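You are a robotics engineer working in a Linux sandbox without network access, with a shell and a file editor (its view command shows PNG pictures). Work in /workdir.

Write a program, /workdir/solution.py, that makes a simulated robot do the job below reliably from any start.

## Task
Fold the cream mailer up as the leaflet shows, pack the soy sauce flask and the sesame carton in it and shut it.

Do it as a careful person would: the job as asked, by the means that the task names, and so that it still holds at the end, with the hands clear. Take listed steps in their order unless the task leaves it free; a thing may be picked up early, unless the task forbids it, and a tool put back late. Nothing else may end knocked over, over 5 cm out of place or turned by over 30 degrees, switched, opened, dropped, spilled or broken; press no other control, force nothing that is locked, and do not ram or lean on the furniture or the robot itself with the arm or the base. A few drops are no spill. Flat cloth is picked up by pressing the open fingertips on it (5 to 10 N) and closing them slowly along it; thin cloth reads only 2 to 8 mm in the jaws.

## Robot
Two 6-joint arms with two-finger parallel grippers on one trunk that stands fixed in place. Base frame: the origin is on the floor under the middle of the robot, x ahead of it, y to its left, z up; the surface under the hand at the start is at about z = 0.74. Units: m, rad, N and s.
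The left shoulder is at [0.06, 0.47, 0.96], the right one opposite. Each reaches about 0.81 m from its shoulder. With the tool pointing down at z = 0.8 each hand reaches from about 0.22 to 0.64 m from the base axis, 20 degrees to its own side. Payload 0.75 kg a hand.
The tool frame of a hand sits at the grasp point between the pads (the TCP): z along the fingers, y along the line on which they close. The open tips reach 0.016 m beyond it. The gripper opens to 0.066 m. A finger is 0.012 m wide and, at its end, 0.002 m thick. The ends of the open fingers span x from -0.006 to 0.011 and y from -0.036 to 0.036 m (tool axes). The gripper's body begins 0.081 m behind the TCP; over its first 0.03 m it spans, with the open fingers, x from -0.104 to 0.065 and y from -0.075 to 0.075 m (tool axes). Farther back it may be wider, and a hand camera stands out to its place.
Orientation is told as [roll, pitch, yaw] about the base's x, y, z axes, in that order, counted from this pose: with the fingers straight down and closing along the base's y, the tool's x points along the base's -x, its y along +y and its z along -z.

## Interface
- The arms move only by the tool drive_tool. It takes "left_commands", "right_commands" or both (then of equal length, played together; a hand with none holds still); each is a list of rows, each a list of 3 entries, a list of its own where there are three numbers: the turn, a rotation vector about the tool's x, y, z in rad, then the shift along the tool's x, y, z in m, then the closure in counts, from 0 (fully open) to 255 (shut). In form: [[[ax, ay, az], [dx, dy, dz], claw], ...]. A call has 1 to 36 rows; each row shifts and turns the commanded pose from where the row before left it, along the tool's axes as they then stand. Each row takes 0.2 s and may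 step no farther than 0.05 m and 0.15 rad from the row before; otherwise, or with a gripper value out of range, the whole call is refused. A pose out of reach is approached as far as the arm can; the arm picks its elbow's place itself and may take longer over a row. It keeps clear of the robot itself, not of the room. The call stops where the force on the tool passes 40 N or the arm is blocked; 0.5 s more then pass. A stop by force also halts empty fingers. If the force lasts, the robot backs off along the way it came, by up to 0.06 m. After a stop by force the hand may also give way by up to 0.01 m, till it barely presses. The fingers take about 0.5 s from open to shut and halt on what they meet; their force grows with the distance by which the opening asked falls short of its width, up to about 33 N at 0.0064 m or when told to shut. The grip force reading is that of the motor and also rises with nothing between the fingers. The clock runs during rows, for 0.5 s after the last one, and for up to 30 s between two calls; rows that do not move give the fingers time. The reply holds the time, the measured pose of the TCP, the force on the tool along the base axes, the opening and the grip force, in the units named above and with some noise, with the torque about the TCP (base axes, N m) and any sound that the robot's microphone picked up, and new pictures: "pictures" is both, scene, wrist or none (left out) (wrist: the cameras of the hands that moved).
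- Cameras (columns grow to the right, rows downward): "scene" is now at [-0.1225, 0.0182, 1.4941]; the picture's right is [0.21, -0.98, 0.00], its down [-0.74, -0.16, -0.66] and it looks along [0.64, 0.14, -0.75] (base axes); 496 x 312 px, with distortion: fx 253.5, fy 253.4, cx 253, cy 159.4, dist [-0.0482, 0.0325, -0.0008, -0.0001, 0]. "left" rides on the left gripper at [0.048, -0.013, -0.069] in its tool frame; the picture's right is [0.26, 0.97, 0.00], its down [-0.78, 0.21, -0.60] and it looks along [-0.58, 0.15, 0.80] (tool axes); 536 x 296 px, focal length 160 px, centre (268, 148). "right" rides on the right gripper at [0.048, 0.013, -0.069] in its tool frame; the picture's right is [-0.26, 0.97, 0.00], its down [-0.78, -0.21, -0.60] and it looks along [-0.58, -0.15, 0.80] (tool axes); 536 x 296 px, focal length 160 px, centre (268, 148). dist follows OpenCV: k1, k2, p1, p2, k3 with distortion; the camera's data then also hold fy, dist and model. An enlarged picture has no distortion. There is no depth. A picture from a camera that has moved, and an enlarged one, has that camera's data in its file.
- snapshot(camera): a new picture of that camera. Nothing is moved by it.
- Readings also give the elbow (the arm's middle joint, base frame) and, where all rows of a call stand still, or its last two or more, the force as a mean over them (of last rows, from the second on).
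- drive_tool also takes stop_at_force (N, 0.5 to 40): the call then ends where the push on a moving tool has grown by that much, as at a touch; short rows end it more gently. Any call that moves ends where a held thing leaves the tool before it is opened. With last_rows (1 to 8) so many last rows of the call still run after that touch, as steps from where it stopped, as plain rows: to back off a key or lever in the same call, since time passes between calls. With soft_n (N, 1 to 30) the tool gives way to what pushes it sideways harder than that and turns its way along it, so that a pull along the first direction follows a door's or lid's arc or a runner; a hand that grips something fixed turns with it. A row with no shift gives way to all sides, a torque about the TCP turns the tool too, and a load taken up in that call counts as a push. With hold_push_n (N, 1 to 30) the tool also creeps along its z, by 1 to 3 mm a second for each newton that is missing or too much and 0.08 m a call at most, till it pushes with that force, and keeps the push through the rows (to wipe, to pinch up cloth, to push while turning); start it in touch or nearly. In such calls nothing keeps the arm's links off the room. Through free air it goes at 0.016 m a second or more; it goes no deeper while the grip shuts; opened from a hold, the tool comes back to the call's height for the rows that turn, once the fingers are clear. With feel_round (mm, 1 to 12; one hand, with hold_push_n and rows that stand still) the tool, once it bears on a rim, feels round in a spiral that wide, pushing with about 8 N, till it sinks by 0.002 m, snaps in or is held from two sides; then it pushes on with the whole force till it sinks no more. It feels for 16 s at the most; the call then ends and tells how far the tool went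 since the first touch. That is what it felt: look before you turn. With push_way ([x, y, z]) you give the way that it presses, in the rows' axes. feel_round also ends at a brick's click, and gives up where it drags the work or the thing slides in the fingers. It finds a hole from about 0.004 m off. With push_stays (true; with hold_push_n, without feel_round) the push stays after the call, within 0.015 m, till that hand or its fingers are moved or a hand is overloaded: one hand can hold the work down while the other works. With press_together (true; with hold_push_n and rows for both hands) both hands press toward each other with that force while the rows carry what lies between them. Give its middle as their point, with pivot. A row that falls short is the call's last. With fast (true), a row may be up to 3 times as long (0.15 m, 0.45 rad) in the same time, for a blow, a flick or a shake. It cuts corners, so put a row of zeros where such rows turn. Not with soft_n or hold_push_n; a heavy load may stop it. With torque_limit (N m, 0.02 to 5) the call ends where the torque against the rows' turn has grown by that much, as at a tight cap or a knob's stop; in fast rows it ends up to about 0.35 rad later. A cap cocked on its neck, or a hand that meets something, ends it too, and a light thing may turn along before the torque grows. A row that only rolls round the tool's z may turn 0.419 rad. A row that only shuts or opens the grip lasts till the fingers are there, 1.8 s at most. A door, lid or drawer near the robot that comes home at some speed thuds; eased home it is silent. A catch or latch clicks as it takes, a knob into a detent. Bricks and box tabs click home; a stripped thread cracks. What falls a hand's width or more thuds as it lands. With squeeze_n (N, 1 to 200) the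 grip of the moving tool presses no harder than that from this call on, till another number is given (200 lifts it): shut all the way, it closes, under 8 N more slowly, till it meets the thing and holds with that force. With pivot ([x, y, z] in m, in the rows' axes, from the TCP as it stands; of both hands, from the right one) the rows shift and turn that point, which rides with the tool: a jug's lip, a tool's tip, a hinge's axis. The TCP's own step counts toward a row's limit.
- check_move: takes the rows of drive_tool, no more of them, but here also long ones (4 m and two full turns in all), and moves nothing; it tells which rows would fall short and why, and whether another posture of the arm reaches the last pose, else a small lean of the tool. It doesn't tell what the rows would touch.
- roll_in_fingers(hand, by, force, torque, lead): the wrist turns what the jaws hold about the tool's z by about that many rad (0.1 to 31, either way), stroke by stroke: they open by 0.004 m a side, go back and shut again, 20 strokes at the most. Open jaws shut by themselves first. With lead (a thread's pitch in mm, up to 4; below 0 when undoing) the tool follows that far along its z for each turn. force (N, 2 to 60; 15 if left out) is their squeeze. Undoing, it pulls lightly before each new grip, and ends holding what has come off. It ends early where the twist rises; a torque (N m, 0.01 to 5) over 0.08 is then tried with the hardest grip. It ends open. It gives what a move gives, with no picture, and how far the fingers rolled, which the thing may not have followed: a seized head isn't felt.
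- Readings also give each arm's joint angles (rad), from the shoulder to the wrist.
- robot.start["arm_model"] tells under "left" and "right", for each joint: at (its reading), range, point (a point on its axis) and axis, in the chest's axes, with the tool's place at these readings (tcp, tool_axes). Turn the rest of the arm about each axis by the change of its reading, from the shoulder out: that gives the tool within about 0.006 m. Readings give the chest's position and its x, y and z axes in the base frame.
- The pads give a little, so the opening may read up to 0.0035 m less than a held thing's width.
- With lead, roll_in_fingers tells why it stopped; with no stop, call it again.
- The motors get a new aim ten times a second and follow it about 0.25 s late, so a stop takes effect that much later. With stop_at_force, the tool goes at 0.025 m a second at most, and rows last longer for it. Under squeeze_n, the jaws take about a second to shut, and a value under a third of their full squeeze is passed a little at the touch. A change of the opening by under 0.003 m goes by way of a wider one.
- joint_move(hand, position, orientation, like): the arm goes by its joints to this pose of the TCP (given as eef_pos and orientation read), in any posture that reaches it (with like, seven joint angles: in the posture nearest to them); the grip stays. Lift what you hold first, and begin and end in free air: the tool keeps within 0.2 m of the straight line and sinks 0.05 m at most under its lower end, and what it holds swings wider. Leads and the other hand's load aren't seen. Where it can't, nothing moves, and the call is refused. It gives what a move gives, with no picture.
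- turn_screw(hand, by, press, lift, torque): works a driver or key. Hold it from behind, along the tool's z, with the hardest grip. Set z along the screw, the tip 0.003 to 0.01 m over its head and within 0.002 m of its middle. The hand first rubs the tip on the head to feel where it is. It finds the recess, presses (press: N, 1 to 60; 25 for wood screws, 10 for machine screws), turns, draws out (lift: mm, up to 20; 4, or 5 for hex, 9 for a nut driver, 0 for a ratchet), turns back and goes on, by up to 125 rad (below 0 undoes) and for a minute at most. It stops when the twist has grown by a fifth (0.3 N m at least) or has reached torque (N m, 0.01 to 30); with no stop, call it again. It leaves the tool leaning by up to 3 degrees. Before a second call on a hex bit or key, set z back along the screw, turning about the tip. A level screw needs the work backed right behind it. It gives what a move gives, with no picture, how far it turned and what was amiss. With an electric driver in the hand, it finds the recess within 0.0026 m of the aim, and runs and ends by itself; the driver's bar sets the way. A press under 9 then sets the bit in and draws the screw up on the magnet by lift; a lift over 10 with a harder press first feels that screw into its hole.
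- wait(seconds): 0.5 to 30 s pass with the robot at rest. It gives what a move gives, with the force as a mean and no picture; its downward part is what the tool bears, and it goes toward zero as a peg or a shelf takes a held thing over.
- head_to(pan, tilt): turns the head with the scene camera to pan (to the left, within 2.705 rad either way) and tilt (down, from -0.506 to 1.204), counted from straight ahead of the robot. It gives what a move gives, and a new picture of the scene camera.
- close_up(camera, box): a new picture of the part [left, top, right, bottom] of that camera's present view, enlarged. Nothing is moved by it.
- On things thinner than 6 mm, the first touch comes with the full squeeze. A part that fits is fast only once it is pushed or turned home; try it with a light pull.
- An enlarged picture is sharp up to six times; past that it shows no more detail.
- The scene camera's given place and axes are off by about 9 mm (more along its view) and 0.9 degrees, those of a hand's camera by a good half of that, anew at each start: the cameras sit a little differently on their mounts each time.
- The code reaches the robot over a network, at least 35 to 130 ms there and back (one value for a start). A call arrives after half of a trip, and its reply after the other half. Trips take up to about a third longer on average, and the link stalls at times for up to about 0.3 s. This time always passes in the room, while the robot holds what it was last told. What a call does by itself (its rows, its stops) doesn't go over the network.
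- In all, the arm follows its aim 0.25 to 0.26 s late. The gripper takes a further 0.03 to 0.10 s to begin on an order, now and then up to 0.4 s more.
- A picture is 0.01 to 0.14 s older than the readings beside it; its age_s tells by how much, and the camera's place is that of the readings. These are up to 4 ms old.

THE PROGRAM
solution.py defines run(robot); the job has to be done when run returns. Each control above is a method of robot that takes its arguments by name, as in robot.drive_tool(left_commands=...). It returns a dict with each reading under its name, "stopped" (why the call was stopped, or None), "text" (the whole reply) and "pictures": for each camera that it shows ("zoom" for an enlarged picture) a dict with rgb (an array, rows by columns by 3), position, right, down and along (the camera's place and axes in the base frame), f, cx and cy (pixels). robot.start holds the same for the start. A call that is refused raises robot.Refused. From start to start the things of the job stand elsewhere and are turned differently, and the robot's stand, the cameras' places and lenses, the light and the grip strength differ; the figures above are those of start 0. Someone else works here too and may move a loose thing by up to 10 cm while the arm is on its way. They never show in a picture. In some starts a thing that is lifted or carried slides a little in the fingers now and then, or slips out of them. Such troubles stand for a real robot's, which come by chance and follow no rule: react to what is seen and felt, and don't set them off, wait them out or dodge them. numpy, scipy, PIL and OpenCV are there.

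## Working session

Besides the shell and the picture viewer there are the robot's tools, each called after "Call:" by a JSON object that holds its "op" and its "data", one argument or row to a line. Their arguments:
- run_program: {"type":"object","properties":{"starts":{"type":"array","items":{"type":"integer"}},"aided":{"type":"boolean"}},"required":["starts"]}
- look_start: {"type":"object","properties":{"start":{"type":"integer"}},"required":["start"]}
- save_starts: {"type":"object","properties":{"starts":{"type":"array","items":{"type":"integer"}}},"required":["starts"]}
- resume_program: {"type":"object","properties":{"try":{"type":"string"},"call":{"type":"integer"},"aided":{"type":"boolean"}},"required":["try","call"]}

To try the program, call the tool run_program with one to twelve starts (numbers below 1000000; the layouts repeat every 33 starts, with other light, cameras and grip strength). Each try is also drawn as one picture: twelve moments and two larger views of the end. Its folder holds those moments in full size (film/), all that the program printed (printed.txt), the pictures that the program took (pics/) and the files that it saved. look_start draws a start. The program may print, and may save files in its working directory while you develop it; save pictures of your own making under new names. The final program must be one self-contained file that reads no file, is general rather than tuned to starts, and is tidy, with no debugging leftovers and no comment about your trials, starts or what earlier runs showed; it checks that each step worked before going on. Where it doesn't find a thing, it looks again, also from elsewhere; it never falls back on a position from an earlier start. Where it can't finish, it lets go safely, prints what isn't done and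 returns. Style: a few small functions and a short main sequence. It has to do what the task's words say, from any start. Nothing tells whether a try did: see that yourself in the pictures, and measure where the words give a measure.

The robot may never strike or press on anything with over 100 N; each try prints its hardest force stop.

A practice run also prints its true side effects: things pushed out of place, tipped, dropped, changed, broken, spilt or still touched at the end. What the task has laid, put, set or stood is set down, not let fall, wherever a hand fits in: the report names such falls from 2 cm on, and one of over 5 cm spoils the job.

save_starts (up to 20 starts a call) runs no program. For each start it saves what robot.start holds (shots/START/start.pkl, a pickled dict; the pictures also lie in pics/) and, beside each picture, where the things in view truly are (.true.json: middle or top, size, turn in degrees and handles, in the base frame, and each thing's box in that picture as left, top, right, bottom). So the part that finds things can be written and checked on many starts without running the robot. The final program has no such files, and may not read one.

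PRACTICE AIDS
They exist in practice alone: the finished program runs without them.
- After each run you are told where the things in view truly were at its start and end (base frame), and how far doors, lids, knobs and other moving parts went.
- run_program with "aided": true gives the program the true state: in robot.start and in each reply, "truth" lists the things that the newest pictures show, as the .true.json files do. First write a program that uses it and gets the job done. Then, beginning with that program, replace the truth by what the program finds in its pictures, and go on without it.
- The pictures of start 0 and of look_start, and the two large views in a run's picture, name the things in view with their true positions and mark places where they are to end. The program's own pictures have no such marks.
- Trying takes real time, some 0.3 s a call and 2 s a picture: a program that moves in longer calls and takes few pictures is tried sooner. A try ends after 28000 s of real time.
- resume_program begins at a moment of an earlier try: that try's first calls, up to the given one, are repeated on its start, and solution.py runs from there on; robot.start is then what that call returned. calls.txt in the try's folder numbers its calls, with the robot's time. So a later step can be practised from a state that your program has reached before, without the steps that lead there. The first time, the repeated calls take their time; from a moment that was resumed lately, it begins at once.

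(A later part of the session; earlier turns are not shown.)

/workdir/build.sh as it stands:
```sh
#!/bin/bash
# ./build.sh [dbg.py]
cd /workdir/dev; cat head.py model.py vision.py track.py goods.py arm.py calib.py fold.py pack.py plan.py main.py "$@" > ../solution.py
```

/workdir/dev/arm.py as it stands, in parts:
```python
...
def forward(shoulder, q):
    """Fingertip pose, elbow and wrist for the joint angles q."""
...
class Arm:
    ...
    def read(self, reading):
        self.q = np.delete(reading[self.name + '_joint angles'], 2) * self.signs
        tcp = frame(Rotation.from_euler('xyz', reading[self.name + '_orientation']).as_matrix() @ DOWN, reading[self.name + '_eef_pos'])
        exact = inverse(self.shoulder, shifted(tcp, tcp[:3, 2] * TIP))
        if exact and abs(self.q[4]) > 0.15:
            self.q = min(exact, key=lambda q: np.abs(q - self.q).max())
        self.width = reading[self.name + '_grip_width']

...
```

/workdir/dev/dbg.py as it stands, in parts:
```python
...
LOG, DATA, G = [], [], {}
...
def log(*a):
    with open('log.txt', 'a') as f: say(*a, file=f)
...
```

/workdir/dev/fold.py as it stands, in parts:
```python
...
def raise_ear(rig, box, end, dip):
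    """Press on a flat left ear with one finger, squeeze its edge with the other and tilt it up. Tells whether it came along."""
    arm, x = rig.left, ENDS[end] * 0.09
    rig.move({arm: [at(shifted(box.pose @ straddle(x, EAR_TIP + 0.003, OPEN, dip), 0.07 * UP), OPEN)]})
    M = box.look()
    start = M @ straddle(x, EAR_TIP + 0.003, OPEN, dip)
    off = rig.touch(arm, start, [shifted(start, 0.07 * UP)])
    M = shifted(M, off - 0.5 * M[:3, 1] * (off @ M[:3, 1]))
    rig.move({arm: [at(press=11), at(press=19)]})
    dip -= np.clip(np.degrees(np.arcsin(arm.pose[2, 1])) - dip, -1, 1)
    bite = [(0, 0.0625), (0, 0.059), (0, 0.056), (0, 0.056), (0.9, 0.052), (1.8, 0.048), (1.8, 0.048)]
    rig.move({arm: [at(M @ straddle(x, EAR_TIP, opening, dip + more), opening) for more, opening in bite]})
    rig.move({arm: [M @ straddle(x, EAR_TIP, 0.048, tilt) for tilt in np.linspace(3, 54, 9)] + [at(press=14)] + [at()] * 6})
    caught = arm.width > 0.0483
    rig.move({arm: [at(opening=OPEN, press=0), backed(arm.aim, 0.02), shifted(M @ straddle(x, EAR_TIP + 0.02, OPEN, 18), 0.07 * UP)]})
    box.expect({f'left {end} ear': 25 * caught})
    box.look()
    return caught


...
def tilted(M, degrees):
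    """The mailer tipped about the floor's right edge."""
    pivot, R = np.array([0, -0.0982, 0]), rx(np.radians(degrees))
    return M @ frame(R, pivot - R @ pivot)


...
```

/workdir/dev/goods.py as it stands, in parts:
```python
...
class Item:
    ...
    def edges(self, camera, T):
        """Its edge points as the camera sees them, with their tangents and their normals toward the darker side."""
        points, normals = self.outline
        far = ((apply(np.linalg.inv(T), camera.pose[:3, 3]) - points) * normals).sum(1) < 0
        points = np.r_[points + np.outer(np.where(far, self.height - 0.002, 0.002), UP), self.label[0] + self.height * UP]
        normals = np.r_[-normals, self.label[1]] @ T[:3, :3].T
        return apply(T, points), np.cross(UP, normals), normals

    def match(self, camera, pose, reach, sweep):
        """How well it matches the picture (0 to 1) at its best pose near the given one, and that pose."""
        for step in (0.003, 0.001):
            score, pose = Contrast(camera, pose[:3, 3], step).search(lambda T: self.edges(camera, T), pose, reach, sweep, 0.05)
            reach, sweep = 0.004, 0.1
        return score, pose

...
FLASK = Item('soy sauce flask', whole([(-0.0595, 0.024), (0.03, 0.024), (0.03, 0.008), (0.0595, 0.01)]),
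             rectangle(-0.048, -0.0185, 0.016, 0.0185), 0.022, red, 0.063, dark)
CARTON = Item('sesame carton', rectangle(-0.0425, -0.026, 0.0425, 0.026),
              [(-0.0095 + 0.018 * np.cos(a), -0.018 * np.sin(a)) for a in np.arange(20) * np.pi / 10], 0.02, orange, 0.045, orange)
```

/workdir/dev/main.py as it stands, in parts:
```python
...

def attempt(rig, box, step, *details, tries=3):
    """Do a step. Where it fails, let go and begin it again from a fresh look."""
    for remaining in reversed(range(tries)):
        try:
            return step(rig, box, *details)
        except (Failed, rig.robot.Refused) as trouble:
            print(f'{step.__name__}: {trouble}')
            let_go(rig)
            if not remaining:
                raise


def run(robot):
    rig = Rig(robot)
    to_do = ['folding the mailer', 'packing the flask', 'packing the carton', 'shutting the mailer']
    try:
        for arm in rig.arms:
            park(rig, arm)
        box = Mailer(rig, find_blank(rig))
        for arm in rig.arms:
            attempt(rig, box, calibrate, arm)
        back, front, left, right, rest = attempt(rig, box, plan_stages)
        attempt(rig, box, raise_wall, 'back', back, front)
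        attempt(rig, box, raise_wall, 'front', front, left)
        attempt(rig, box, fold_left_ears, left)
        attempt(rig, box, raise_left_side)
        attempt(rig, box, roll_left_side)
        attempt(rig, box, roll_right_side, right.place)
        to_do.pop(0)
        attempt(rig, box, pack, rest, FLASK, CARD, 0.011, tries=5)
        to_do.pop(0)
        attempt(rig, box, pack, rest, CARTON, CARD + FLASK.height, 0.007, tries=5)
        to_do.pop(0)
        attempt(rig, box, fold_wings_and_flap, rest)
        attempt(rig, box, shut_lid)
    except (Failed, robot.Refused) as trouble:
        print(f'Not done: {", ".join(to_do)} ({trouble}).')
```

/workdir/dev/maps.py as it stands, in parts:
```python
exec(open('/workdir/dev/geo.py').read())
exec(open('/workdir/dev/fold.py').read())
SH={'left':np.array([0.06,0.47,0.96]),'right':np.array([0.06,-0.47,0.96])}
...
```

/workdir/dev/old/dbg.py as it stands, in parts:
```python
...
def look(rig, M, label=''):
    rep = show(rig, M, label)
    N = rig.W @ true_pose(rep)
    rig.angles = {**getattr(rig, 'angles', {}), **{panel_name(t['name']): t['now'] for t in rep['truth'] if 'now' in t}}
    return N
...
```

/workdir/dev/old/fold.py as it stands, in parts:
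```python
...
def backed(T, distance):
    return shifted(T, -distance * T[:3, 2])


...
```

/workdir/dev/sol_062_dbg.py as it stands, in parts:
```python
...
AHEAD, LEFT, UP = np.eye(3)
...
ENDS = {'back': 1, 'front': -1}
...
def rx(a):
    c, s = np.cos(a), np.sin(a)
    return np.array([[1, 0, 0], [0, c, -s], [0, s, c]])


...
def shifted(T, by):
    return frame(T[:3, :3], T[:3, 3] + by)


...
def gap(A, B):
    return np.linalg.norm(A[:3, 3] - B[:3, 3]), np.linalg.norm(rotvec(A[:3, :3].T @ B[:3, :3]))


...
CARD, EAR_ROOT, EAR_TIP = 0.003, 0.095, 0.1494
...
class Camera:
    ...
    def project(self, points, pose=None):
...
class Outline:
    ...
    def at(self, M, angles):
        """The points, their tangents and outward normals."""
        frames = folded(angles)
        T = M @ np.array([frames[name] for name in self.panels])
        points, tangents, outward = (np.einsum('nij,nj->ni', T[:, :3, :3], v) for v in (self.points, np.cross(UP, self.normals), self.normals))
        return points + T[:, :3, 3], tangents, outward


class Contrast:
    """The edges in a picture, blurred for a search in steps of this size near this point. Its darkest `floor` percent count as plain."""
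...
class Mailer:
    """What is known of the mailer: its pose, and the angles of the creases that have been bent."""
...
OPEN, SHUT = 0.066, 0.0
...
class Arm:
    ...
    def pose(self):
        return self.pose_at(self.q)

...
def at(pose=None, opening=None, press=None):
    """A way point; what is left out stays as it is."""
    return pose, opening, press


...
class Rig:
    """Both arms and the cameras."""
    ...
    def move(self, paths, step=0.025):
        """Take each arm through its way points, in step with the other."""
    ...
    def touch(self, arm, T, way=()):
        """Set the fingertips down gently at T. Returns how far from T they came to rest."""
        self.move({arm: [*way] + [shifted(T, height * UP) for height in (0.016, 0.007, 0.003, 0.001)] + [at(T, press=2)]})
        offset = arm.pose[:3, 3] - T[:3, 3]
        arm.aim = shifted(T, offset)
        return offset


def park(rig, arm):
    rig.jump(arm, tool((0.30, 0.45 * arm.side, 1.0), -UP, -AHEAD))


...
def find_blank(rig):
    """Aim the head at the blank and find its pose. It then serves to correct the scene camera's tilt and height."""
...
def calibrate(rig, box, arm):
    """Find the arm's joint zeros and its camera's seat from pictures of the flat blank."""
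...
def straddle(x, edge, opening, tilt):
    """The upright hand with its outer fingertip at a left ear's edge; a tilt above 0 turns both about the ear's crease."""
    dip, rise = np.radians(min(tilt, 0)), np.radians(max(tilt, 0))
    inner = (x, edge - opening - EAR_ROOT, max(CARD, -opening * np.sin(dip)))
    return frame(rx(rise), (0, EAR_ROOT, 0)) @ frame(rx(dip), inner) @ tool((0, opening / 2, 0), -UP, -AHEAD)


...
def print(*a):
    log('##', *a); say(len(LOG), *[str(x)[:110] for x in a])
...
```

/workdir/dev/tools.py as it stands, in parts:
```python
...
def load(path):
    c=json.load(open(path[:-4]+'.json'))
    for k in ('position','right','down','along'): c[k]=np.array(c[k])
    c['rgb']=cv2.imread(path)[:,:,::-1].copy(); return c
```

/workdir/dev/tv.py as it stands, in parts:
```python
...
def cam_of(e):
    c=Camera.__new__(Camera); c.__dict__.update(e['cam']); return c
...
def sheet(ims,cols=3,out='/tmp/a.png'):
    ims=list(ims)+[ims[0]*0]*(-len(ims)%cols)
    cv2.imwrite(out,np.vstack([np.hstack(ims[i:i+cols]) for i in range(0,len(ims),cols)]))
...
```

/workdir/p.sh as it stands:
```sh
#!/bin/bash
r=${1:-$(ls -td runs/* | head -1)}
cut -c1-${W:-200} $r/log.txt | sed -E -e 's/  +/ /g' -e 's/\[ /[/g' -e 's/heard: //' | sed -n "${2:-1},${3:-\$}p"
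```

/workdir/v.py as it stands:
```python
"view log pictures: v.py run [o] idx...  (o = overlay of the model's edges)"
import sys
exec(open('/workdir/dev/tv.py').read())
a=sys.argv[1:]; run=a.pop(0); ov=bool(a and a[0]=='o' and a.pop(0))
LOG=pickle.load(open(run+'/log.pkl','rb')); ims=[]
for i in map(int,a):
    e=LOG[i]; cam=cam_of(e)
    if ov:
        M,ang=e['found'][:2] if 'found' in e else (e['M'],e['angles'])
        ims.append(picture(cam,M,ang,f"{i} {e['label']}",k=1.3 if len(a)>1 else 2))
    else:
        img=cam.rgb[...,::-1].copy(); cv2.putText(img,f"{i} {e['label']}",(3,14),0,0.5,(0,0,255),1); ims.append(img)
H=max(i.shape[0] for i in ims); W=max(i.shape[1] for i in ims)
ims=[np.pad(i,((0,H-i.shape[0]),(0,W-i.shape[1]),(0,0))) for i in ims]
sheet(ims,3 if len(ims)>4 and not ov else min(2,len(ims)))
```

```bash
cd /workdir && cat dev/tv.py | head -60; cat > /tmp/f.py <<'E'
import pickle,sys,glob
import numpy as np
np.set_printoptions(precision=2,suppress=True,linewidth=200)
exec(open('/workdir/dev/head.py').read()); exec(open('/workdir/dev/model.py').read()); exec(open('/workdir/dev/vision.py').read()); exec(open('/workdir/dev/arm.py').read())
for r in sorted(glob.glob('runs/06[23]_*')):
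    D=[d for d in pickle.load(open(r+'/data.pkl','rb')) if d[0]=='left']
    for i,d in enumerate(D):
        if d[5]==2 and i+3<len(D) and D[i+1][5]==19:
            sh=np.array([0.06,0.47,0.96])
            p=[forward(sh,x[2])[0][:3,3] for x in D[i:i+4]]; c=[forward(sh,x[1])[0][:3,3] for x in D[i:i+4]]
            w=forward(sh,d[2])[2]
            print(r[5:],'t%.0f'%d[8],'r=%.3f'%np.hypot(*(p[0]-sh)[:2]),'F',' '.join('%.0f,%.0f,%.0f|'%tuple(x[3]) for x in D[i-1:i+4]),'dz',' '.join('%.1f'%(1000*(cc-pp)[2]) for cc,pp in zip(c,p)),'z',' '.join('%.1f'%(1000*(pp-p[0])[2]) for pp in p[1:]),'w %.1f'%(1000*D[i+3][7]))
E
OMP_NUM_THREADS=1 python3 /tmp/f.py
```

```text
import pickle,os,sys,glob,time
for f in 'head model vision arm calib track'.split(): exec(open('/workdir/dev/'+f+'.py').read())
np.set_printoptions(precision=1,suppress=True,linewidth=200)
PIV = {'cream mailer': (0, 0), 'cream mailer front wall': (-0.059, 0), 'cream mailer back wall': (0.059, 0), 'cream mailer left outer wall': (0, 0.0982), 'cream mailer right outer wall': (0, -0.0982)}
def true_pose(truth):
    th = {t['name']: t for t in truth}
    a = np.array([PIV[n] for n in PIV if n in th]); b = np.array([th[n].get('pivot', th[n]['centre'])[:2] for n in PIV if n in th])
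    a0, b0 = a - a.mean(0), b - b.mean(0)
    h = np.arctan2((a0[:, 0] * b0[:, 1] - a0[:, 1] * b0[:, 0]).sum(), (a0 * b0).sum())
    if len(a) < 3: h = np.radians(th['cream mailer']['yaw'] + 90)
    return planar(*(b.mean(0) - rz(h)[:2, :2] @ a.mean(0)), h)
def panel_name(n):
    return n[13:].replace('wall top', 'top').replace(' wall', '').replace('lid wing', 'wing').replace('tuck flap', 'flap')
def cam_of(e):
    c=Camera.__new__(Camera); c.__dict__.update(e['cam']); return c
def true_angles(e): return {panel_name(t['name']):t['now'] for t in e['truth'] if 'now' in t}
def picture(cam,M,ang,label='',k=2):
    img=cv2.resize(cam.rgb[...,::-1],None,fx=k,fy=k,interpolation=cv2.INTER_CUBIC); o=Outline(cam,M,ang); m=o.at(M,ang)
    px,n=edge_normals(cam,cam.pose,*m); f,_,ok=find_edges(cam,cam.pose,*m,2)
    for p,q,g in zip(px,f,ok):
        c=(0,200,0) if g and np.linalg.norm(p-q)<0.8 else (0,0,255) if g else (255,0,0)
        cv2.circle(img,tuple(np.int32(16*((p+.5)*k-.5))),24,c,-1,cv2.LINE_AA,4)
    cv2.putText(img,label,(3,14),0,0.5,(0,255,255),1); return img
def sheet(ims,cols=3,out='/tmp/a.png'):
    ims=list(ims)+[ims[0]*0]*(-len(ims)%cols)
    cv2.imwrite(out,np.vstack([np.hstack(ims[i:i+cols]) for i in range(0,len(ims),cols)]))
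def states(L):
    "yield (entry, nominal angles, loose, held)"
    a={}; n=0; prev=''
    for i,e in enumerate(L):
        lab=e['label']; use=lab in('over','raised','carried','released','held','ear done','let go','left done','open','packed','flap','wings','pinned','shut','end')
        if lab=='held' and prev=='peak': use=False
        if lab=='raised': a['left front ear' if 'back' in a else 'left back ear']=25
        if lab=='released' and prev=='held':
            end='front' if 'back' in a else 'back'; a.update({end:86,f'left {end} ear':3,f'right {end} ear':-10})
            if end=='front': a['back']=80
        if lab=='ear done':
            side='right' if 'left inner' in a else 'left'; end=prev.split()[0]; a[f'{side} {end} ear']=90
            if side=='left': a[end]=74
            else: use=False
        if lab=='lid' and 'left inner' not in a: a['back']=80
        if lab=='let go':
            if prev=='back nudged': a.update({'back':86,'front':80,'left outer':47})
            else: use=False
        if lab=='nudged': a['front']=87
        if lab=='left done': a.update({'left outer':90,'left top':83,'left inner':97,'front':85,'back':85.5})
        if lab=='open': a.update({'right outer':90,'right top':83,'right inner':97})
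        if lab=='squeezed' and 'right wing' not in a: a['right wing']=172
        if lab=='flap': a['flap']=63
        if lab=='wings': a.update({'left wing':100,'right wing':104})
        if lab=='shut': a.update({'lid':91,'flap':88,'back':90.5})
        held=lab=='left done' or (lab=='held' and prev in('lid','squeezed')) or lab=='flap'
        prev=lab
        if use:
            loose=[k for k in a if k.split()[-1] in('ear','wing','flap','lid') and not (k.endswith('ear') and k.split()[0]+' inner' in a)]
            if 'left inner' not in a: loose+=[k for k in ('front','back') if k in a]
            if 'back' in a and 'lid' not in a: loose.append('lid')
            if a.get('left outer')==47: loose.append('left outer')
            yield i,e,dict(a),loose,held
062_start0 t93 r=0.371 F -4,2,1| 1,0,16| 4,-1,23| 2,-2,14| -4,3,16| dz -1.8 -8.0 -7.2 -4.9 z 0.0 0.7 25.4 w 51.0
062_start0 t152 r=0.363 F 6,-3,-3| -2,3,14| 1,-0,23| -1,-1,21| -2,-0,15| dz -1.7 -7.6 -7.2 -5.3 z 0.0 1.1 28.3 w 51.3
062_start15 t82 r=0.347 F -4,3,2| -2,2,15| 4,-3,22| 1,-2,15| -4,3,17| dz -1.8 -7.4 -7.2 -4.7 z -0.1 0.7 16.1 w 50.2
062_start15 t141 r=0.352 F 5,-3,-2| -4,2,17| 1,-2,24| -0,-2,21| -2,0,17| dz -1.4 -7.3 -7.0 -4.6 z -0.1 0.9 18.2 w 51.0
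062_start18 t91 r=0.375 F -4,2,2| -3,1,8| 0,1,22| 1,-0,20| 0,-0,15| dz -0.7 -7.7 -7.3 -6.2 z 0.0 0.9 32.0 w 51.2
062_start18 t151 r=0.335 F 6,-1,-3| -4,0,13| -0,1,21| -1,-2,24| 0,-2,18| dz -1.4 -6.6 -5.9 -6.1 z -0.1 0.2 32.1 w 50.5
062_start46 t94 r=0.392 F -5,2,1| 1,1,7| 2,1,22| -1,0,4| 4,0,5| dz -0.3 -8.1 -7.8 0.7 z -0.2 0.6 0.4 w 65.4
062_start46 t120 r=0.389 F -5,1,2| -3,0,12| 2,-0,23| 2,-2,17| -2,-0,14| dz -0.4 -8.2 -7.8 -5.5 z -0.1 0.7 22.5 w 51.1
062_start46 t180 r=0.334 F 4,-2,-2| -1,0,18| 0,2,25| -2,-2,25| 0,1,11| dz -0.7 -6.7 -6.6 -2.5 z -0.1 0.9 20.6 w 46.2
062_start46 t196 r=0.331 F 5,-3,-2| -0,1,9| 1,-1,26| -0,0,21| 0,1,16| dz -1.1 -6.7 -6.3 -5.6 z -0.1 0.2 23.6 w 49.8
062_start9 t94 r=0.412 F -5,1,1| 0,1,9| -0,1,23| 1,-0,16| -6,1,16| dz -0.0 -8.7 -8.5 -6.4 z -0.2 1.0 26.1 w 49.3
062_start9 t155 r=0.388 F 7,-2,-2| 0,0,9| -1,0,20| -0,-3,20| -4,1,18| dz -0.5 -8.0 -7.8 -7.2 z -0.1 0.8 26.6 w 48.6
063_start102 t69 r=0.407 F -4,3,2| -0,-0,14| -1,2,20| 2,-1,17| -3,4,14| dz -1.8 -8.7 -8.5 -4.9 z -0.0 1.0 21.5 w 51.3
063_start102 t126 r=0.349 F 6,-1,-3| -4,2,19| 0,0,25| 1,-2,20| -0,2,17| dz -2.6 -7.0 -6.8 -4.7 z -0.2 0.8 22.3 w 51.3
063_start137 t67 r=0.381 F -5,2,2| -1,2,14| 2,0,21| -2,1,18| -4,2,18| dz -1.6 -8.2 -7.8 -6.8 z 0.1 1.4 34.6 w 48.4
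063_start137 t124 r=0.351 F 5,-2,-3| -0,1,17| 2,-0,22| 2,-1,22| -1,1,17| dz -2.0 -7.2 -6.8 -6.1 z -0.0 1.0 33.2 w 49.4
063_start170 t69 r=0.381 F -4,1,1| -2,1,14| 2,-0,21| 3,-2,14| -5,2,17| dz -1.4 -8.1 -7.7 -5.6 z -0.0 1.3 33.5 w 50.7
063_start170 t127 r=0.316 F 6,-2,-2| -3,2,22| -0,1,26| -0,-0,26| -0,2,16| dz -1.6 -6.4 -5.6 -5.0 z -0.0 0.5 31.6 w 50.5
063_start204 t66 r=0.331 F -3,1,2| 1,1,9| 3,-0,23| 1,0,4| 2,-0,8| dz 0.1 -6.8 -6.8 -0.0 z -0.3 0.8 -0.0 w 65.9
063_start204 t89 r=0.332 F -4,1,2| -0,0,7| -1,0,20| 1,1,4| 2,1,9| dz 0.2 -6.6 -7.3 0.0 z -0.4 1.2 0.4 w 65.8
063_start204 t113 r=0.334 F -4,1,1| -0,1,5| 4,0,24| 1,-3,14| -1,0,18| dz 0.1 -6.6 -6.8 -6.0 z -0.5 0.7 13.8 w 49.8
063_start238 t78 r=0.396 F -3,0,1| 0,1,12| 2,-2,21| 1,-1,16| -2,1,15| dz -1.4 -8.5 -8.2 -5.6 z -0.1 0.8 21.0 w 50.5
063_start238 t135 r=0.343 F 6,-3,-2| -2,3,14| 1,-1,22| 2,-1,22| -3,2,16| dz -1.8 -7.2 -6.8 -5.0 z 0.0 0.8 20.4 w 50.1
063_start272 t68 r=0.417 F -4,3,2| -1,2,8| 1,1,20| -0,-1,16| -4,4,15| dz -0.4 -8.9 -8.8 -5.0 z -0.3 0.6 14.4 w 51.1
063_start272 t124 r=0.356 F 6,-3,-2| -3,1,12| 2,1,23| 1,-2,21| -3,1,15| dz -1.3 -7.3 -6.8 -4.5 z -0.2 0.3 14.6 w 51.5
063_start34 t79 r=0.433 F -5,2,1| -3,2,14| -1,1,20| 3,-2,18| -2,4,12| dz -1.3 -9.5 -9.2 -3.0 z -0.1 0.7 15.5 w 47.1
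063_start34 t94 r=0.434 F 6,-4,-3| -4,1,14| 1,-0,24| 0,1,18| -4,5,14| dz -1.4 -9.4 -9.3 -5.5 z -0.2 0.3 17.8 w 50.4
063_start34 t150 r=0.355 F 4,-3,-3| -3,2,18| 1,1,27| 1,-4,19| -3,0,17| dz -2.8 -7.3 -6.8 -4.3 z -0.2 0.4 17.6 w 51.3
063_start68 t71 r=0.363 F -5,2,1| 0,-0,11| 0,0,20| 2,-2,19| -6,3,19| dz -1.0 -7.8 -7.1 -5.8 z 0.2 1.1 30.7 w 49.1
063_start68 t128 r=0.349 F 5,-2,-2| -3,1,11| -2,1,25| -2,1,-1| 1,0,9| dz -1.1 -7.1 -6.2 -0.0 z -0.0 0.3 0.2 w 66.0
063_start68 t153 r=0.347 F -5,2,1| -1,1,13| -1,0,25| 0,-2,19| -2,1,16| dz -1.2 -7.0 -6.6 -5.5 z -0.1 0.7 28.9 w 50.4
```

```bash
cd /workdir && cat > dev/e2.py <<'E'

def run(robot):
    rig = Rig(robot)
    for arm in rig.arms: park(rig, arm)
    box = Mailer(rig, find_blank(rig))
    calibrate(rig, box, rig.left)
    arm = rig.left
    def show(label):
        d = DATA[-2]; P = np.linalg.inv(box.pose) @ arm.pose
        log(label, 'F', d[3].round(0), 'T', np.array(d[4]), 'p', (1000 * P[:3, 3]).round(1), 'tilt %.2f' % np.degrees(np.arcsin(P[2, 1])), 'w %.1f' % (1000 * arm.width), 'cmd-q', np.degrees(arm.command - arm.q).round(2))
    for end in ('back', 'front'):
      for mode, press in (('rows', 19), ('once', 19), ('slow', 19), ('once', 15), ('slow', 15)):
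        x, dip = ENDS[end] * 0.09, -2.4
        log('==', end, mode, press)
        try:
            rig.move({arm: [at(shifted(box.pose @ straddle(x, EAR_TIP + 0.003, OPEN, dip), 0.05 * UP), OPEN)]})
            M = box.look()
            start = M @ straddle(x, EAR_TIP + 0.003, OPEN, dip)
            off = rig.touch(arm, start); show('touch')
            M = shifted(M, off - 0.5 * M[:3, 1] * (off @ M[:3, 1]))
            rig.move({arm: [at(press=11), at(press=press)]}); show('press')
            dip -= np.clip(np.degrees(np.arcsin(arm.pose[2, 1])) - dip, -1, 1)
            bite = [(0, 0.0625), (0, 0.059), (0, 0.056), (0, 0.056), (0.9, 0.052), (1.8, 0.048), (1.8, 0.048)]
            if mode == 'slow': bite = [(0, 0.0625), (0, 0.059), (0, 0.056), (0, 0.056), (0.4, 0.056), (0.9, 0.052), (0.9, 0.052), (1.3, 0.052), (1.8, 0.048), (1.8, 0.048)]
            way = [at(M @ straddle(x, EAR_TIP, opening, dip + more), opening) for more, opening in bite]
            for part in ([[w] for w in way] if mode == 'rows' else [way]):
                rig.move({arm: part}); show('bite')
        except Failed as e:
            log('FAIL', str(e)[:70]); show('after'); arm.aim = arm.pose
        rig.move({arm: [at(press=0), at(opening=OPEN), at(), shifted(arm.aim, 0.05 * UP)]})
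E
./build.sh dbg.py e2.py
```

```text
(no output)
```

Call:
{"op": "run_program", "data": {
  "starts": [204],
  "aided": true
}}

```text
start 204: the program crashed; ended at 92 s after 64 calls; force stops 0; side effects: none; picture: runs/064_start204/film.png
truly, at the start (base frame, m): cream mailer middle [0.353, 0.266, 0.741], turned -65.0 degrees; soy sauce flask middle [0.357, -0.132, 0.759], turned -113.0 degrees; cream mailer inside top [0.357, 0.268, 0.743], turned -65.0 degrees; sesame carton middle [0.323, -0.212, 0.758], turned -120.0 degrees; yellow board middle [0.338, -0.17, 0.744], turned -116.0 degrees; cream mailer right inner wall middle [0.44, 0.08, 0.741], turned to 0.0 degrees (shut 90.0, open 0.0); cream mailer right front ear middle [0.322, 0.117, 0.741], turned to -0.0 degrees (shut 90.0, open 0.0); cream mailer right wall top middle [0.425, 0.113, 0.741], turned to 0.0 degrees (shut 90.0, open 0.0); cream mailer right outer wall middle [0.409, 0.146, 0.741], turned to -0.0 degrees (shut 90.0, open 0.0); cream mailer front wall middle [0.27, 0.227, 0.741], turned to 0.0 degrees (shut 90.0, open 0.0); cream mailer back wall middle [0.437, 0.305, 0.741], turned to -0.0 degrees (shut 90.0, open 0.0); cream mailer left outer wall middle [0.297, 0.385, 0.741], turned to -0.0 degrees (shut 90.0, open 0.0); cream mailer right back ear middle [0.487, 0.195, 0.741], turned to 0.0 degrees (shut 90.0, open 0.0); cream mailer left front ear middle [0.219, 0.337, 0.741], turned to -0.0 degrees (shut 90.0, open 0.0); cream mailer left back ear middle [0.384, 0.414, 0.741], turned to 0.0 degrees (shut 90.0, open 0.0); cream mailer left wall top middle [0.282, 0.419, 0.741], turned to 0.0 degrees (shut 90.0, open 0.0)
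truly, at the end (base frame, m): cream mailer middle [0.36, 0.246, 0.742], turned -64.0 degrees; soy sauce flask middle [0.357, -0.132, 0.759], turned -113.0 degrees; cream mailer inside top [0.364, 0.248, 0.743], turned -64.0 degrees; sesame carton middle [0.323, -0.212, 0.758], turned -120.0 degrees; cream mailer left front ear middle [0.225, 0.316, 0.742], turned to 0.2 degrees (shut 90.0, open 0.0); cream mailer left outer wall middle [0.303, 0.365, 0.742], turned to 0.1 degrees (shut 90.0, open 0.0); cream mailer left wall top middle [0.287, 0.398, 0.742], turned to -0.1 degrees (shut 90.0, open 0.0); cream mailer left inner wall middle [0.271, 0.431, 0.742], turned to -0.1 degrees (shut 90.0, open 0.0); cream mailer front wall middle [0.277, 0.206, 0.742], turned to 0.0 degrees (shut 90.0, open 0.0); cream mailer left back ear middle [0.39, 0.395, 0.742], turned to 0.0 degrees (shut 90.0, open 0.0); cream mailer back wall middle [0.444, 0.287, 0.742], turned to -0.0 degrees (shut 90.0, open 0.0); cream mailer right front ear middle [0.331, 0.097, 0.742], turned to 0.0 degrees (shut 90.0, open 0.0); cream mailer right outer wall middle [0.418, 0.127, 0.742], turned to -0.0 degrees (shut 90.0, open 0.0); cream mailer left lid wing middle [0.477, 0.427, 0.742], turned to 0.6 degrees (shut 90.0, open 0.0); cream mailer lid middle [0.525, 0.326, 0.742], turned to 0.0 degrees (shut 90.0, open 0.0); cream mailer right back ear middle [0.495, 0.177, 0.742], turned to 0.1 degrees (shut 90.0, open 0.0)
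truly, parts that move: cream mailer right inner wall turns from 90 (shut) to 0 (open) degrees: 0 at the start, 0 to 0 on the way, 0 at the end; cream mailer right front ear turns from 90 (shut) to 0 (open) degrees: -0 at the start, -0 to -0 on the way, 0 at the end; cream mailer right wall top turns from 90 (shut) to 0 (open) degrees: 0 at the start, 0 to 0 on the way, 0 at the end; cream mailer right outer wall turns from 90 (shut) to 0 (open) degrees: -0 at the start, -0 to -0 on the way, -0 at the end; cream mailer front wall turns from 90 (shut) to 0 (open) degrees: 0 at the start, 0 to 0 on the way, 0 at the end; cream mailer back wall turns from 90 (shut) to 0 (open) degrees: -0 at the start, -0 to 0.1 on the way, -0 at the end; cream mailer left outer wall turns from 90 (shut) to 0 (open) degrees: -0 at the start, -0 to 0.7 on the way, 0.1 at the end; cream mailer right back ear turns from 90 (shut) to 0 (open) degrees: 0 at the start, 0 to 0.1 on the way, 0.1 at the end
Traceback (most recent call last):
  File "solution.py", line 1647, in run
    rig.move({arm: [at(press=0), at(opening=OPEN), at(), shifted(arm.aim, 0.05 * UP)]})
    ~~~~~~~~^^^^^^^^^^^^^^^^^^^^^^^^^^^^^^^^^^^^^^^^^^^^^^^^^^^^^^^^^^^^^^^^^^^^^^^^^^^
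  File "solution.py", line 1565, in <lambda>
    old = getattr(cls, name); setattr(cls, name, lambda self, *a, **k: f(old, self, *a, **k))
                                                                       ~^^^^^^^^^^^^^^^^^^^^
  File "solution.py", line 1591, in _
    try: old(self, *a, **k)
         ~~~^^^^^^^^^^^^^^^
  File "solution.py", line 757, in move
    self.play(rows)
    ~~~~~~~~~^^^^^^
  File "solution.py", line 742, in play
    raise Failed('a move was stopped: ' + stopped)
<run_path>.Failed: a move was stopped: left hand out of reach, approached as far as the arm can: row 1 (row 1: the arm would meet the robot's body; short by 0.006 m and 0.017 rad)
```

```bash
cd /workdir && W=170 ./p.sh runs/064_start204 | grep -v LOOK | head -40
```

```text
== back rows 19
touch F [0. 0. 7.] T [-0.12 0.09 -0.06] p [88.3 119.7 0. ] tilt -2.32 w 65.8 cmd-q [0.01 -0.12 0.15 -0.11 -0.15 -0.09]
press F [1. 1. 20.] T [-0.37 0. -0.05] p [88.5 119.7 -0.4] tilt -2.58 w 65.7 cmd-q [-0.11 0.95 0.4 -0.02 0.34 -0.28]
bite F [2. -0. 14.] T [-0.39 -0.32 0. ] p [87.6 119.3 -0.2] tilt -2.31 w 63.6 cmd-q [-0.18 1.04 0.24 0.41 0.66 0.26]
bite F [-0. 0. 18.] T [-0.54 -0.35 0.13] p [87.6 119.1 -0.3] tilt -2.31 w 61.5 cmd-q [0.32 0.91 0.46 0.29 0.24 1.18]
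bite F [2. -1. 24.] T [-0.73 0.01 0.1 ] p [87.7 119.4 -0.3] tilt -2.31 w 60.7 cmd-q [0.47 0.8 0.67 0.28 0.04 1.17]
bite F [1. -1. 23.] T [-0.76 -0.04 0.13] p [87.7 119.4 -0.3] tilt -2.31 w 60.6 cmd-q [0.47 0.8 0.67 0.28 0.04 1.17]
bite F [1. -1. 22.] T [-0.73 -0.29 0.05] p [87.5 120.9 0.1] tilt -1.46 w 55.6 cmd-q [0.49 0.9 0.42 0.07 0.94 1. ]
bite F [1. -2. 18.] T [-0.5 -0.32 0.08] p [87.1 123. 0.6] tilt -0.73 w 49.3 cmd-q [0.25 0.85 0.54 0.82 0.55 -0.01]
bite F [1. -2. 18.] T [-0.51 -0.33 0.11] p [87.1 123. 0.6] tilt -0.72 w 49.3 cmd-q [0.28 0.87 0.51 0.74 0.63 0.19]
== back once 19
touch F [0. -0. 5.] T [-0.07 -0.08 -0.03] p [87.6 120.4 0.1] tilt -2.55 w 66.0 cmd-q [-0.14 0.08 -0.27 0.2 0.28 -0.49]
press F [1. -0. 23.] T [-0.44 -0.11 -0.02] p [87.9 120.5 -0.3] tilt -2.56 w 66.0 cmd-q [-0.15 0.94 0.45 -0.05 0.28 -0.22]
bite F [2. -2. 16.] T [-0.49 -0.32 0.17] p [86.8 122.9 0.4] tilt -0.82 w 52.0 cmd-q [0.26 0.77 0.61 0.88 0.64 0.2 ]
== back slow 19
touch F [2. 1. 6.] T [-0.05 0.11 -0.05] p [89.5 119.3 0.1] tilt -2.38 w 66.1 cmd-q [-0.15 -0.27 0.48 0.12 -0.43 -0.23]
press F [-1. 2. 22.] T [-0.3 0.11 -0.1 ] p [89.8 118.9 -0.5] tilt -2.45 w 65.8 cmd-q [-0.17 0.74 0.8 0.08 -0.22 -0.27]
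bite F [4. -4. 18.] T [-0.65 -0.2 0.15] p [89.1 121.5 0.5] tilt -0.79 w 51.8 cmd-q [0.54 0.72 0.76 0.43 0.62 0.78]
== back once 15
touch F [-1. -1. 5.] T [-0.11 -0.04 -0.04] p [88.6 118.4 0.2] tilt -2.54 w 66.2 cmd-q [0.11 -0.09 0.11 0.06 0.13 -0.05]
press F [1. 1. 19.] T [-0.27 0.12 -0.11] p [88.7 118.2 -0.2] tilt -2.54 w 65.8 cmd-q [-0.17 0.67 0.54 0.11 -0.04 -0.3 ]
bite F [0. -1. 14.] T [-0.41 -0.34 0.14] p [88. 122.4 0.8] tilt -0.64 w 52.1 cmd-q [0.31 0.63 0.56 0.37 0.55 0.81]
== back slow 15
touch F [0. 0. 7.] T [0. 0.16 -0.03] p [88.6 121.2 -0.1] tilt -2.65 w 65.7 cmd-q [-0.46 -0.03 -0.13 0.59 0.13 -0.81]
press F [2. 0. 18.] T [-0.25 0.02 -0.03] p [88.7 121.1 -0.4] tilt -2.59 w 65.6 cmd-q [-0.19 0.71 0.49 0.16 0.03 -0.07]
bite F [4. -3. 13.] T [-0.5 -0.32 0.15] p [88. 122.8 0.7] tilt -0.87 w 50.8 cmd-q [0.51 0.77 0.29 0.38 1.13 0.76]
== front rows 19
8 FAILED run:1636 91s d=-0,-0,0.1 t0 | L-90,122,45 w66.0 
FAIL a move was stopped: left hand out of reach, approached as far as the a
after F [1. -1. 2.] T [0.11 0.07 -0.03] p [-90.1 122.1 44.9] tilt -2.91 w 66.0 cmd-q [0. -0.47 -0.22 0.04 -0.09 0. ]
9 FAILED run:1647 92s d=-0,-0,0.1 t0 | L-91,122,44 w66.0 
```

```bash
cd /workdir && OMP_NUM_THREADS=1 python3 v.py runs/063_start238 20 21 23 24 && cat > /tmp/g.py <<'E'
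import pickle,sys,glob
import numpy as np
np.set_printoptions(precision=2,suppress=True,linewidth=200)
for f in 'head model vision arm'.split(): exec(open('/workdir/dev/'+f+'.py').read())
for r in sorted(glob.glob('runs/06[23]_*')):
    D=[d for d in pickle.load(open(r+'/data.pkl','rb')) if d[0]=='right']
    for i,d in enumerate(D):
        if d[5]==6 and D[i+1][5]==0:
            sh=np.array([0.06,-0.47,0.96])
            p=[forward(sh,x[2])[0][:3,3] for x in D[i-1:i+3]]
            print(r[5:],'t%.0f'%d[8],'F',' '.join('%.0f,%.0f,%.0f|'%tuple(x[3]) for x in D[i-1:i+3]),'z',' '.join('%.1f'%(1000*(pp-p[1])[2]) for pp in p),'w %.1f'%(1000*D[i+1][7]))
E
OMP_NUM_THREADS=1 python3 /tmp/g.py
```

```text
062_start0 t261 F -4,-3,2| 6,5,6| 2,1,5| 1,2,7| z -3.0 0.0 8.0 7.8 w 1.9
062_start15 t250 F -2,-3,1| 6,3,4| 2,0,3| -0,0,4| z -1.7 0.0 9.4 8.8 w 1.6
062_start18 t270 F -5,-8,2| 7,8,4| 4,5,2| 4,4,2| z -0.8 0.0 7.7 7.5 w 1.9
062_start46 t306 F -4,-3,2| 9,6,5| 2,2,4| 2,3,5| z -3.4 0.0 9.7 9.1 w 1.7
062_start9 t274 F -6,-5,2| 8,5,4| 2,1,3| 2,2,4| z -2.3 0.0 9.5 9.1 w 2.0
063_start102 t226 F -7,-5,3| 8,5,5| 1,1,5| 2,3,6| z -3.1 0.0 8.3 7.9 w 1.8
063_start137 t226 F -6,-7,4| 7,7,4| 3,3,4| 2,3,6| z -3.4 0.0 8.3 8.3 w 1.8
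063_start170 t229 F -4,-5,3| 6,5,4| 2,3,5| 2,2,5| z -2.0 0.0 9.5 9.1 w 2.0
063_start238 t236 F -6,-5,3| 7,6,4| 2,1,3| 2,2,3| z -1.9 0.0 3.7 3.7 w 2.2
063_start238 t270 F -6,-3,2| 7,7,5| 1,1,2| 1,0,4| z -0.3 0.0 4.5 4.7 w 1.8
063_start238 t305 F -5,-4,3| 6,4,4| 2,1,6| 1,3,6| z -0.4 0.0 8.7 8.1 w 1.6
063_start272 t224 F -4,-3,2| 9,6,4| -1,2,4| 1,1,5| z -2.6 0.0 8.0 7.7 w 1.9
063_start34 t252 F -5,-4,2| 6,6,4| 2,1,4| 1,3,4| z -3.4 0.0 7.7 7.3 w 2.0
063_start68 t256 F -6,-5,3| 8,6,4| 0,0,5| 2,1,4| z -3.6 0.0 9.6 8.8 w 2.0
```

View /tmp/a.png

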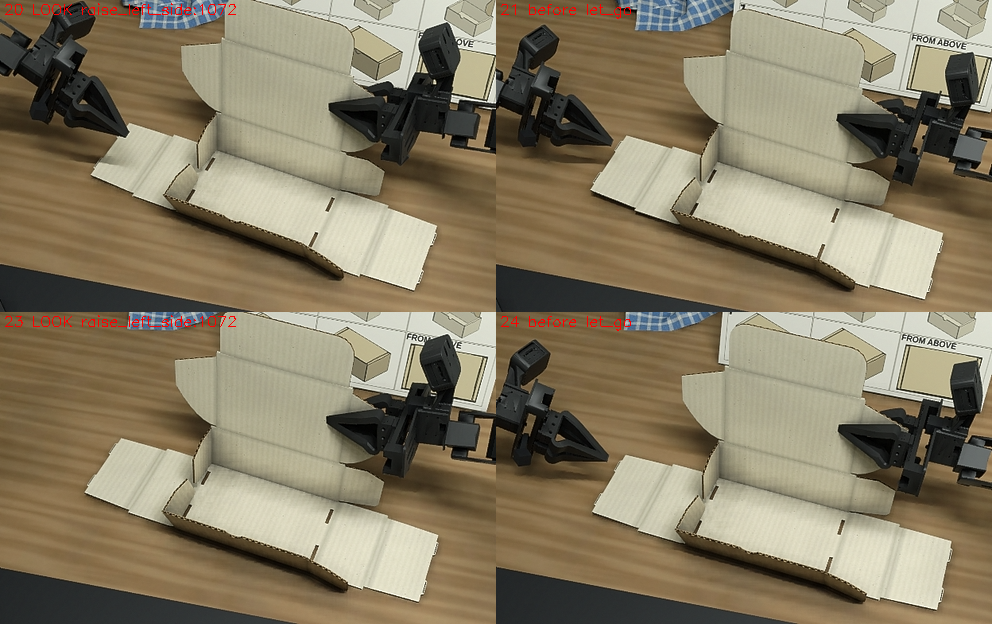

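```bash
cd /workdir && python3 - <<'E'
import re
s=open('dev/fold.py').read()
s=s.replace('''    """The mailer tipped about the floor's right edge."""
    pivot, R = np.array([0, -0.0982, 0]), rx(np.radians(degrees))''','''    """The mailer tipped on its right ears."""
    pivot, R = np.array([0, -0.13, 0]), rx(np.radians(degrees))''')
s=s.replace("rig.move({arm: [at(press=11), at(press=19)]})","rig.move({arm: [at(press=10), at(press=17.5)]})")
s=s.replace("rig.move({arm: [at(opening=OPEN, press=0), backed(arm.aim, 0.02), shifted(M @ straddle(x, EAR_TIP + 0.02, OPEN, 18), 0.07 * UP)]})",
"""loose = M @ straddle(x, EAR_TIP + OPEN - 0.048, OPEN, 54)
    rig.move({arm: [at(loose, OPEN, 0), backed(loose, 0.02), shifted(M @ straddle(x, EAR_TIP + 0.02, OPEN, 18), 0.07 * UP)]})""")
open('dev/fold.py','w').write(s)
s=open('dev/main.py').read()
s=s.replace("def attempt(rig, box, step, *details, tries=3):","def attempt(rig, box, step, *details):").replace("range(tries)","range(TRIES)").replace(", tries=5","")
s=s.replace("def attempt(","TRIES = 5\n\n\ndef attempt(")
open('dev/main.py','w').write(s)
E
for r in runs/063_*; do echo == $r; W=130 ./p.sh $r | grep -E "##|STOP|False|relocate|FAILED|flask|carton" | grep -v "held thing" | grep -v "a move was"; done; grep -h -o "fit 0\.[0-6][0-9]" runs/06[23]_*/log.txt | sort | uniq -c | head -20
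```

```text
== runs/063_start102
46 flask find 363s d=2,-1,-0.2 t0 | 0.44 err -2,-2,-1 z0.748 t0 
47 flask pick 369s d=2,-1,-0.3 t0 | 0.54 err 2,-0,0 z0.748 t0 
56 carton find 390s d=1,-1,-0.1 t0 | 0.70 err 0,-1,0 z0.748 t0 
57 carton pick 394s d=1,-1,-0.4 t0 | 0.42 err 3,-1,-2 z0.748 t0 
== runs/063_start137
42 flask find 361s d=0,-1,-0.2 t0 | 0.65 err -1,1,0 z0.748 t0 
43 flask pick 367s d=1,-0,-0.5 t0 | R31,-236,56 w65.5 0.52 err -0,1,1 z0.748 t0 
52 carton find 393s d=0,-0,-0.0 t0 | 0.70 err 1,2,0 z0.748 t0 
53 carton pick 397s d=0,-0,-0.0 t0 | 0.54 err 1,1,0 z0.748 t0 
== runs/063_start170
42 flask find 365s d=1,-0,-0.2 t0 | 0.64 err -2,-0,-0 z0.748 t0 
43 flask pick 372s d=1,-1,-0.1 t0 | R44,-238,57 w66.0 0.58 err -0,1,-0 z0.748 t0 
52 carton find 398s d=1,-1,-0.1 t0 | 0.77 err -2,2,-0 z0.748 t0 
53 carton pick 403s d=1,-0,-0.1 t0 | 0.47 err -0,0,1 z0.748 t0 
== runs/063_start204
 STOP row 6 (left ): the force on the tool passed its limit at 40 N (the rea
6 FAILED raise_ear:902 69s d=-0,-2,-0.5 t0 | L89,121,1 w52.9 
 STOP row 6 (left ): the force on the tool passed its limit at 40 N (the rea
10 FAILED raise_ear:902 92s d=-1,-2,-0.3 t0 | L89,122,1 w48.7 
 STOP row 2 (left ): the force on the tool passed its limit at 40 N (the rea
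14 FAILED raise_ear:905 120s d=-0,-1,0.9 t0 lbe=24 | L90,112,27 w55.4 
== runs/063_start238
## raise_left_side: the left side panel is not in the jaws
## raise_left_side: the left side panel is not in the jaws
51 flask find 441s d=1,-0,-0.1 t0 | 0.63 err -1,0,-1 z0.748 t0 
52 flask pick 449s d=1,-0,-0.2 t0 | 0.52 err 1,-2,1 z0.748 t0 
61 carton find 474s d=1,-1,-0.3 t0 | 0.71 err -0,0,-0 z0.748 t0 
62 carton pick 478s d=1,-1,-0.3 t0 | 0.26 err -3,-0,-0 z0.748 t0 
== runs/063_start272
46 flask find 359s d=1,-0,-0.1 t0 | 0.52 err 4,1,-0 z0.748 t0 
47 flask pick 365s d=1,-1,-0.0 t0 | 0.57 err 3,1,1 z0.748 t0 
56 carton find 387s d=1,-0,-0.2 t0 | 0.63 err 2,1,-1 z0.748 t0 
57 carton pick 392s d=1,-0,-0.0 t0 | 0.46 err -2,2,1 z0.748 t0 
== runs/063_start34
 bite -2.4 False 47.1
47 flask find 382s d=1,-0,0.3 t0 | 0.56 err 2,-4,-0 z0.748 t0 
48 flask pick 389s d=1,-0,0.2 t0 | 0.48 err 4,-3,-2 z0.748 t0 
57 carton find 410s d=1,-0,0.8 t0 | 0.70 err 0,-2,-0 z0.748 t0 
58 carton pick 415s d=1,-0,0.0 t0 | 0.43 err 5,-2,-3 z0.748 t0 
== runs/063_start68
 STOP row 5 (left ): the force on the tool passed its limit at 40 N (the rea
10 FAILED raise_ear:902 131s d=1,-3,0.6 t0 | L-92,120,2 w56.7 
50 flask find 397s d=1,-0,-0.2 t0 | 0.52 err -2,-4,-1 z0.748 t0 
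51 flask pick 404s d=1,0,-0.2 t0 | 0.58 err -2,-1,-0 z0.748 t0 
60 carton find 426s d=1,-0,-0.4 t0 | 0.77 err -0,-2,-0 z0.748 t0 
61 carton pick 431s d=1,-1,-0.4 t0 | 0.45 err -0,-2,-2 z0.748 t0 
      1 fit 0.58
      1 fit 0.64
      1 fit 0.66
      4 fit 0.67
      4 fit 0.68
      4 fit 0.69
```

```bash
cd /workdir && cat > /tmp/h.py <<'E'
exec(open('/workdir/dev/tv.py').read()); exec(open('/workdir/dev/goods.py').read())
ims=[]
for r,i in (('063_start238',62),('062_start9',65),('062_start18',60),('062_start46',62)):
    e=pickle.load(open('runs/'+r+'/log.pkl','rb'))[i]; cam=cam_of(e); img=cam.rgb[...,::-1].copy()
    ed=CARTON.edges(cam,e['item']); m=Contrast(cam,e['item'][:3,3],0.001).match(ed)[0]
    for p,v in zip(cam.project(ed[0]),m): cv2.circle(img,tuple(np.int32(p)),2,(0,200,0) if v>0.4 else (0,0,255) if v<-0.1 else (255,0,0),-1)
    ims.append(img)
sheet(ims,2)
E
OMP_NUM_THREADS=1 python3 /tmp/h.py
```

```text
(no output)
```

View /tmp/a.png

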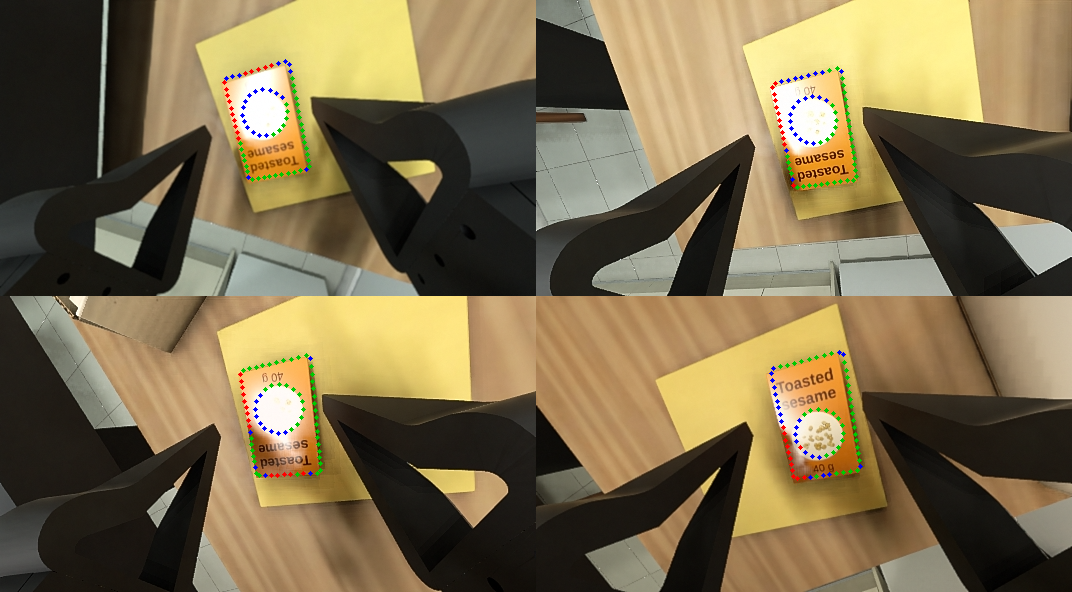

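```bash
cd /workdir && cat > /tmp/h.py <<'E'
exec(open('/workdir/dev/tv.py').read()); exec(open('/workdir/dev/goods.py').read())
rng=np.random.default_rng(0); out={}
for r in sorted(glob.glob('runs/06[23]_*')):
    for e in pickle.load(open(r+'/log.pkl','rb')):
        if 'item' in e:
            item=FLASK if 'flask' in e['label'] else CARTON; cam=cam_of(e)
            for k in range(5):
                a=rng.uniform(0,6.3); d=rng.uniform(0.015,0.06)
                P=shifted(e['item'],d*np.array([np.cos(a),np.sin(a),0])); s,T=item.match(cam,P,0.018,0.2)
                out.setdefault(e['label'],[]).append(s*(gap(T,P)[0]<0.009))
for k,v in out.items(): print(k,len(v),np.sort(v)[-6:].round(2).tolist())
E
OMP_NUM_THREADS=1 python3 /tmp/h.py
```

```text
 flask find 60 [0.0, 0.11, 0.13, 0.15, 0.18, 0.21]
 flask pick 60 [0.0, 0.0, 0.0, 0.0, 0.0, 0.15]
carton find 60 [0.0, 0.0, 0.0, 0.1, 0.11, 0.24]
carton pick 60 [0.0, 0.0, 0.13, 0.14, 0.15, 0.21]
```

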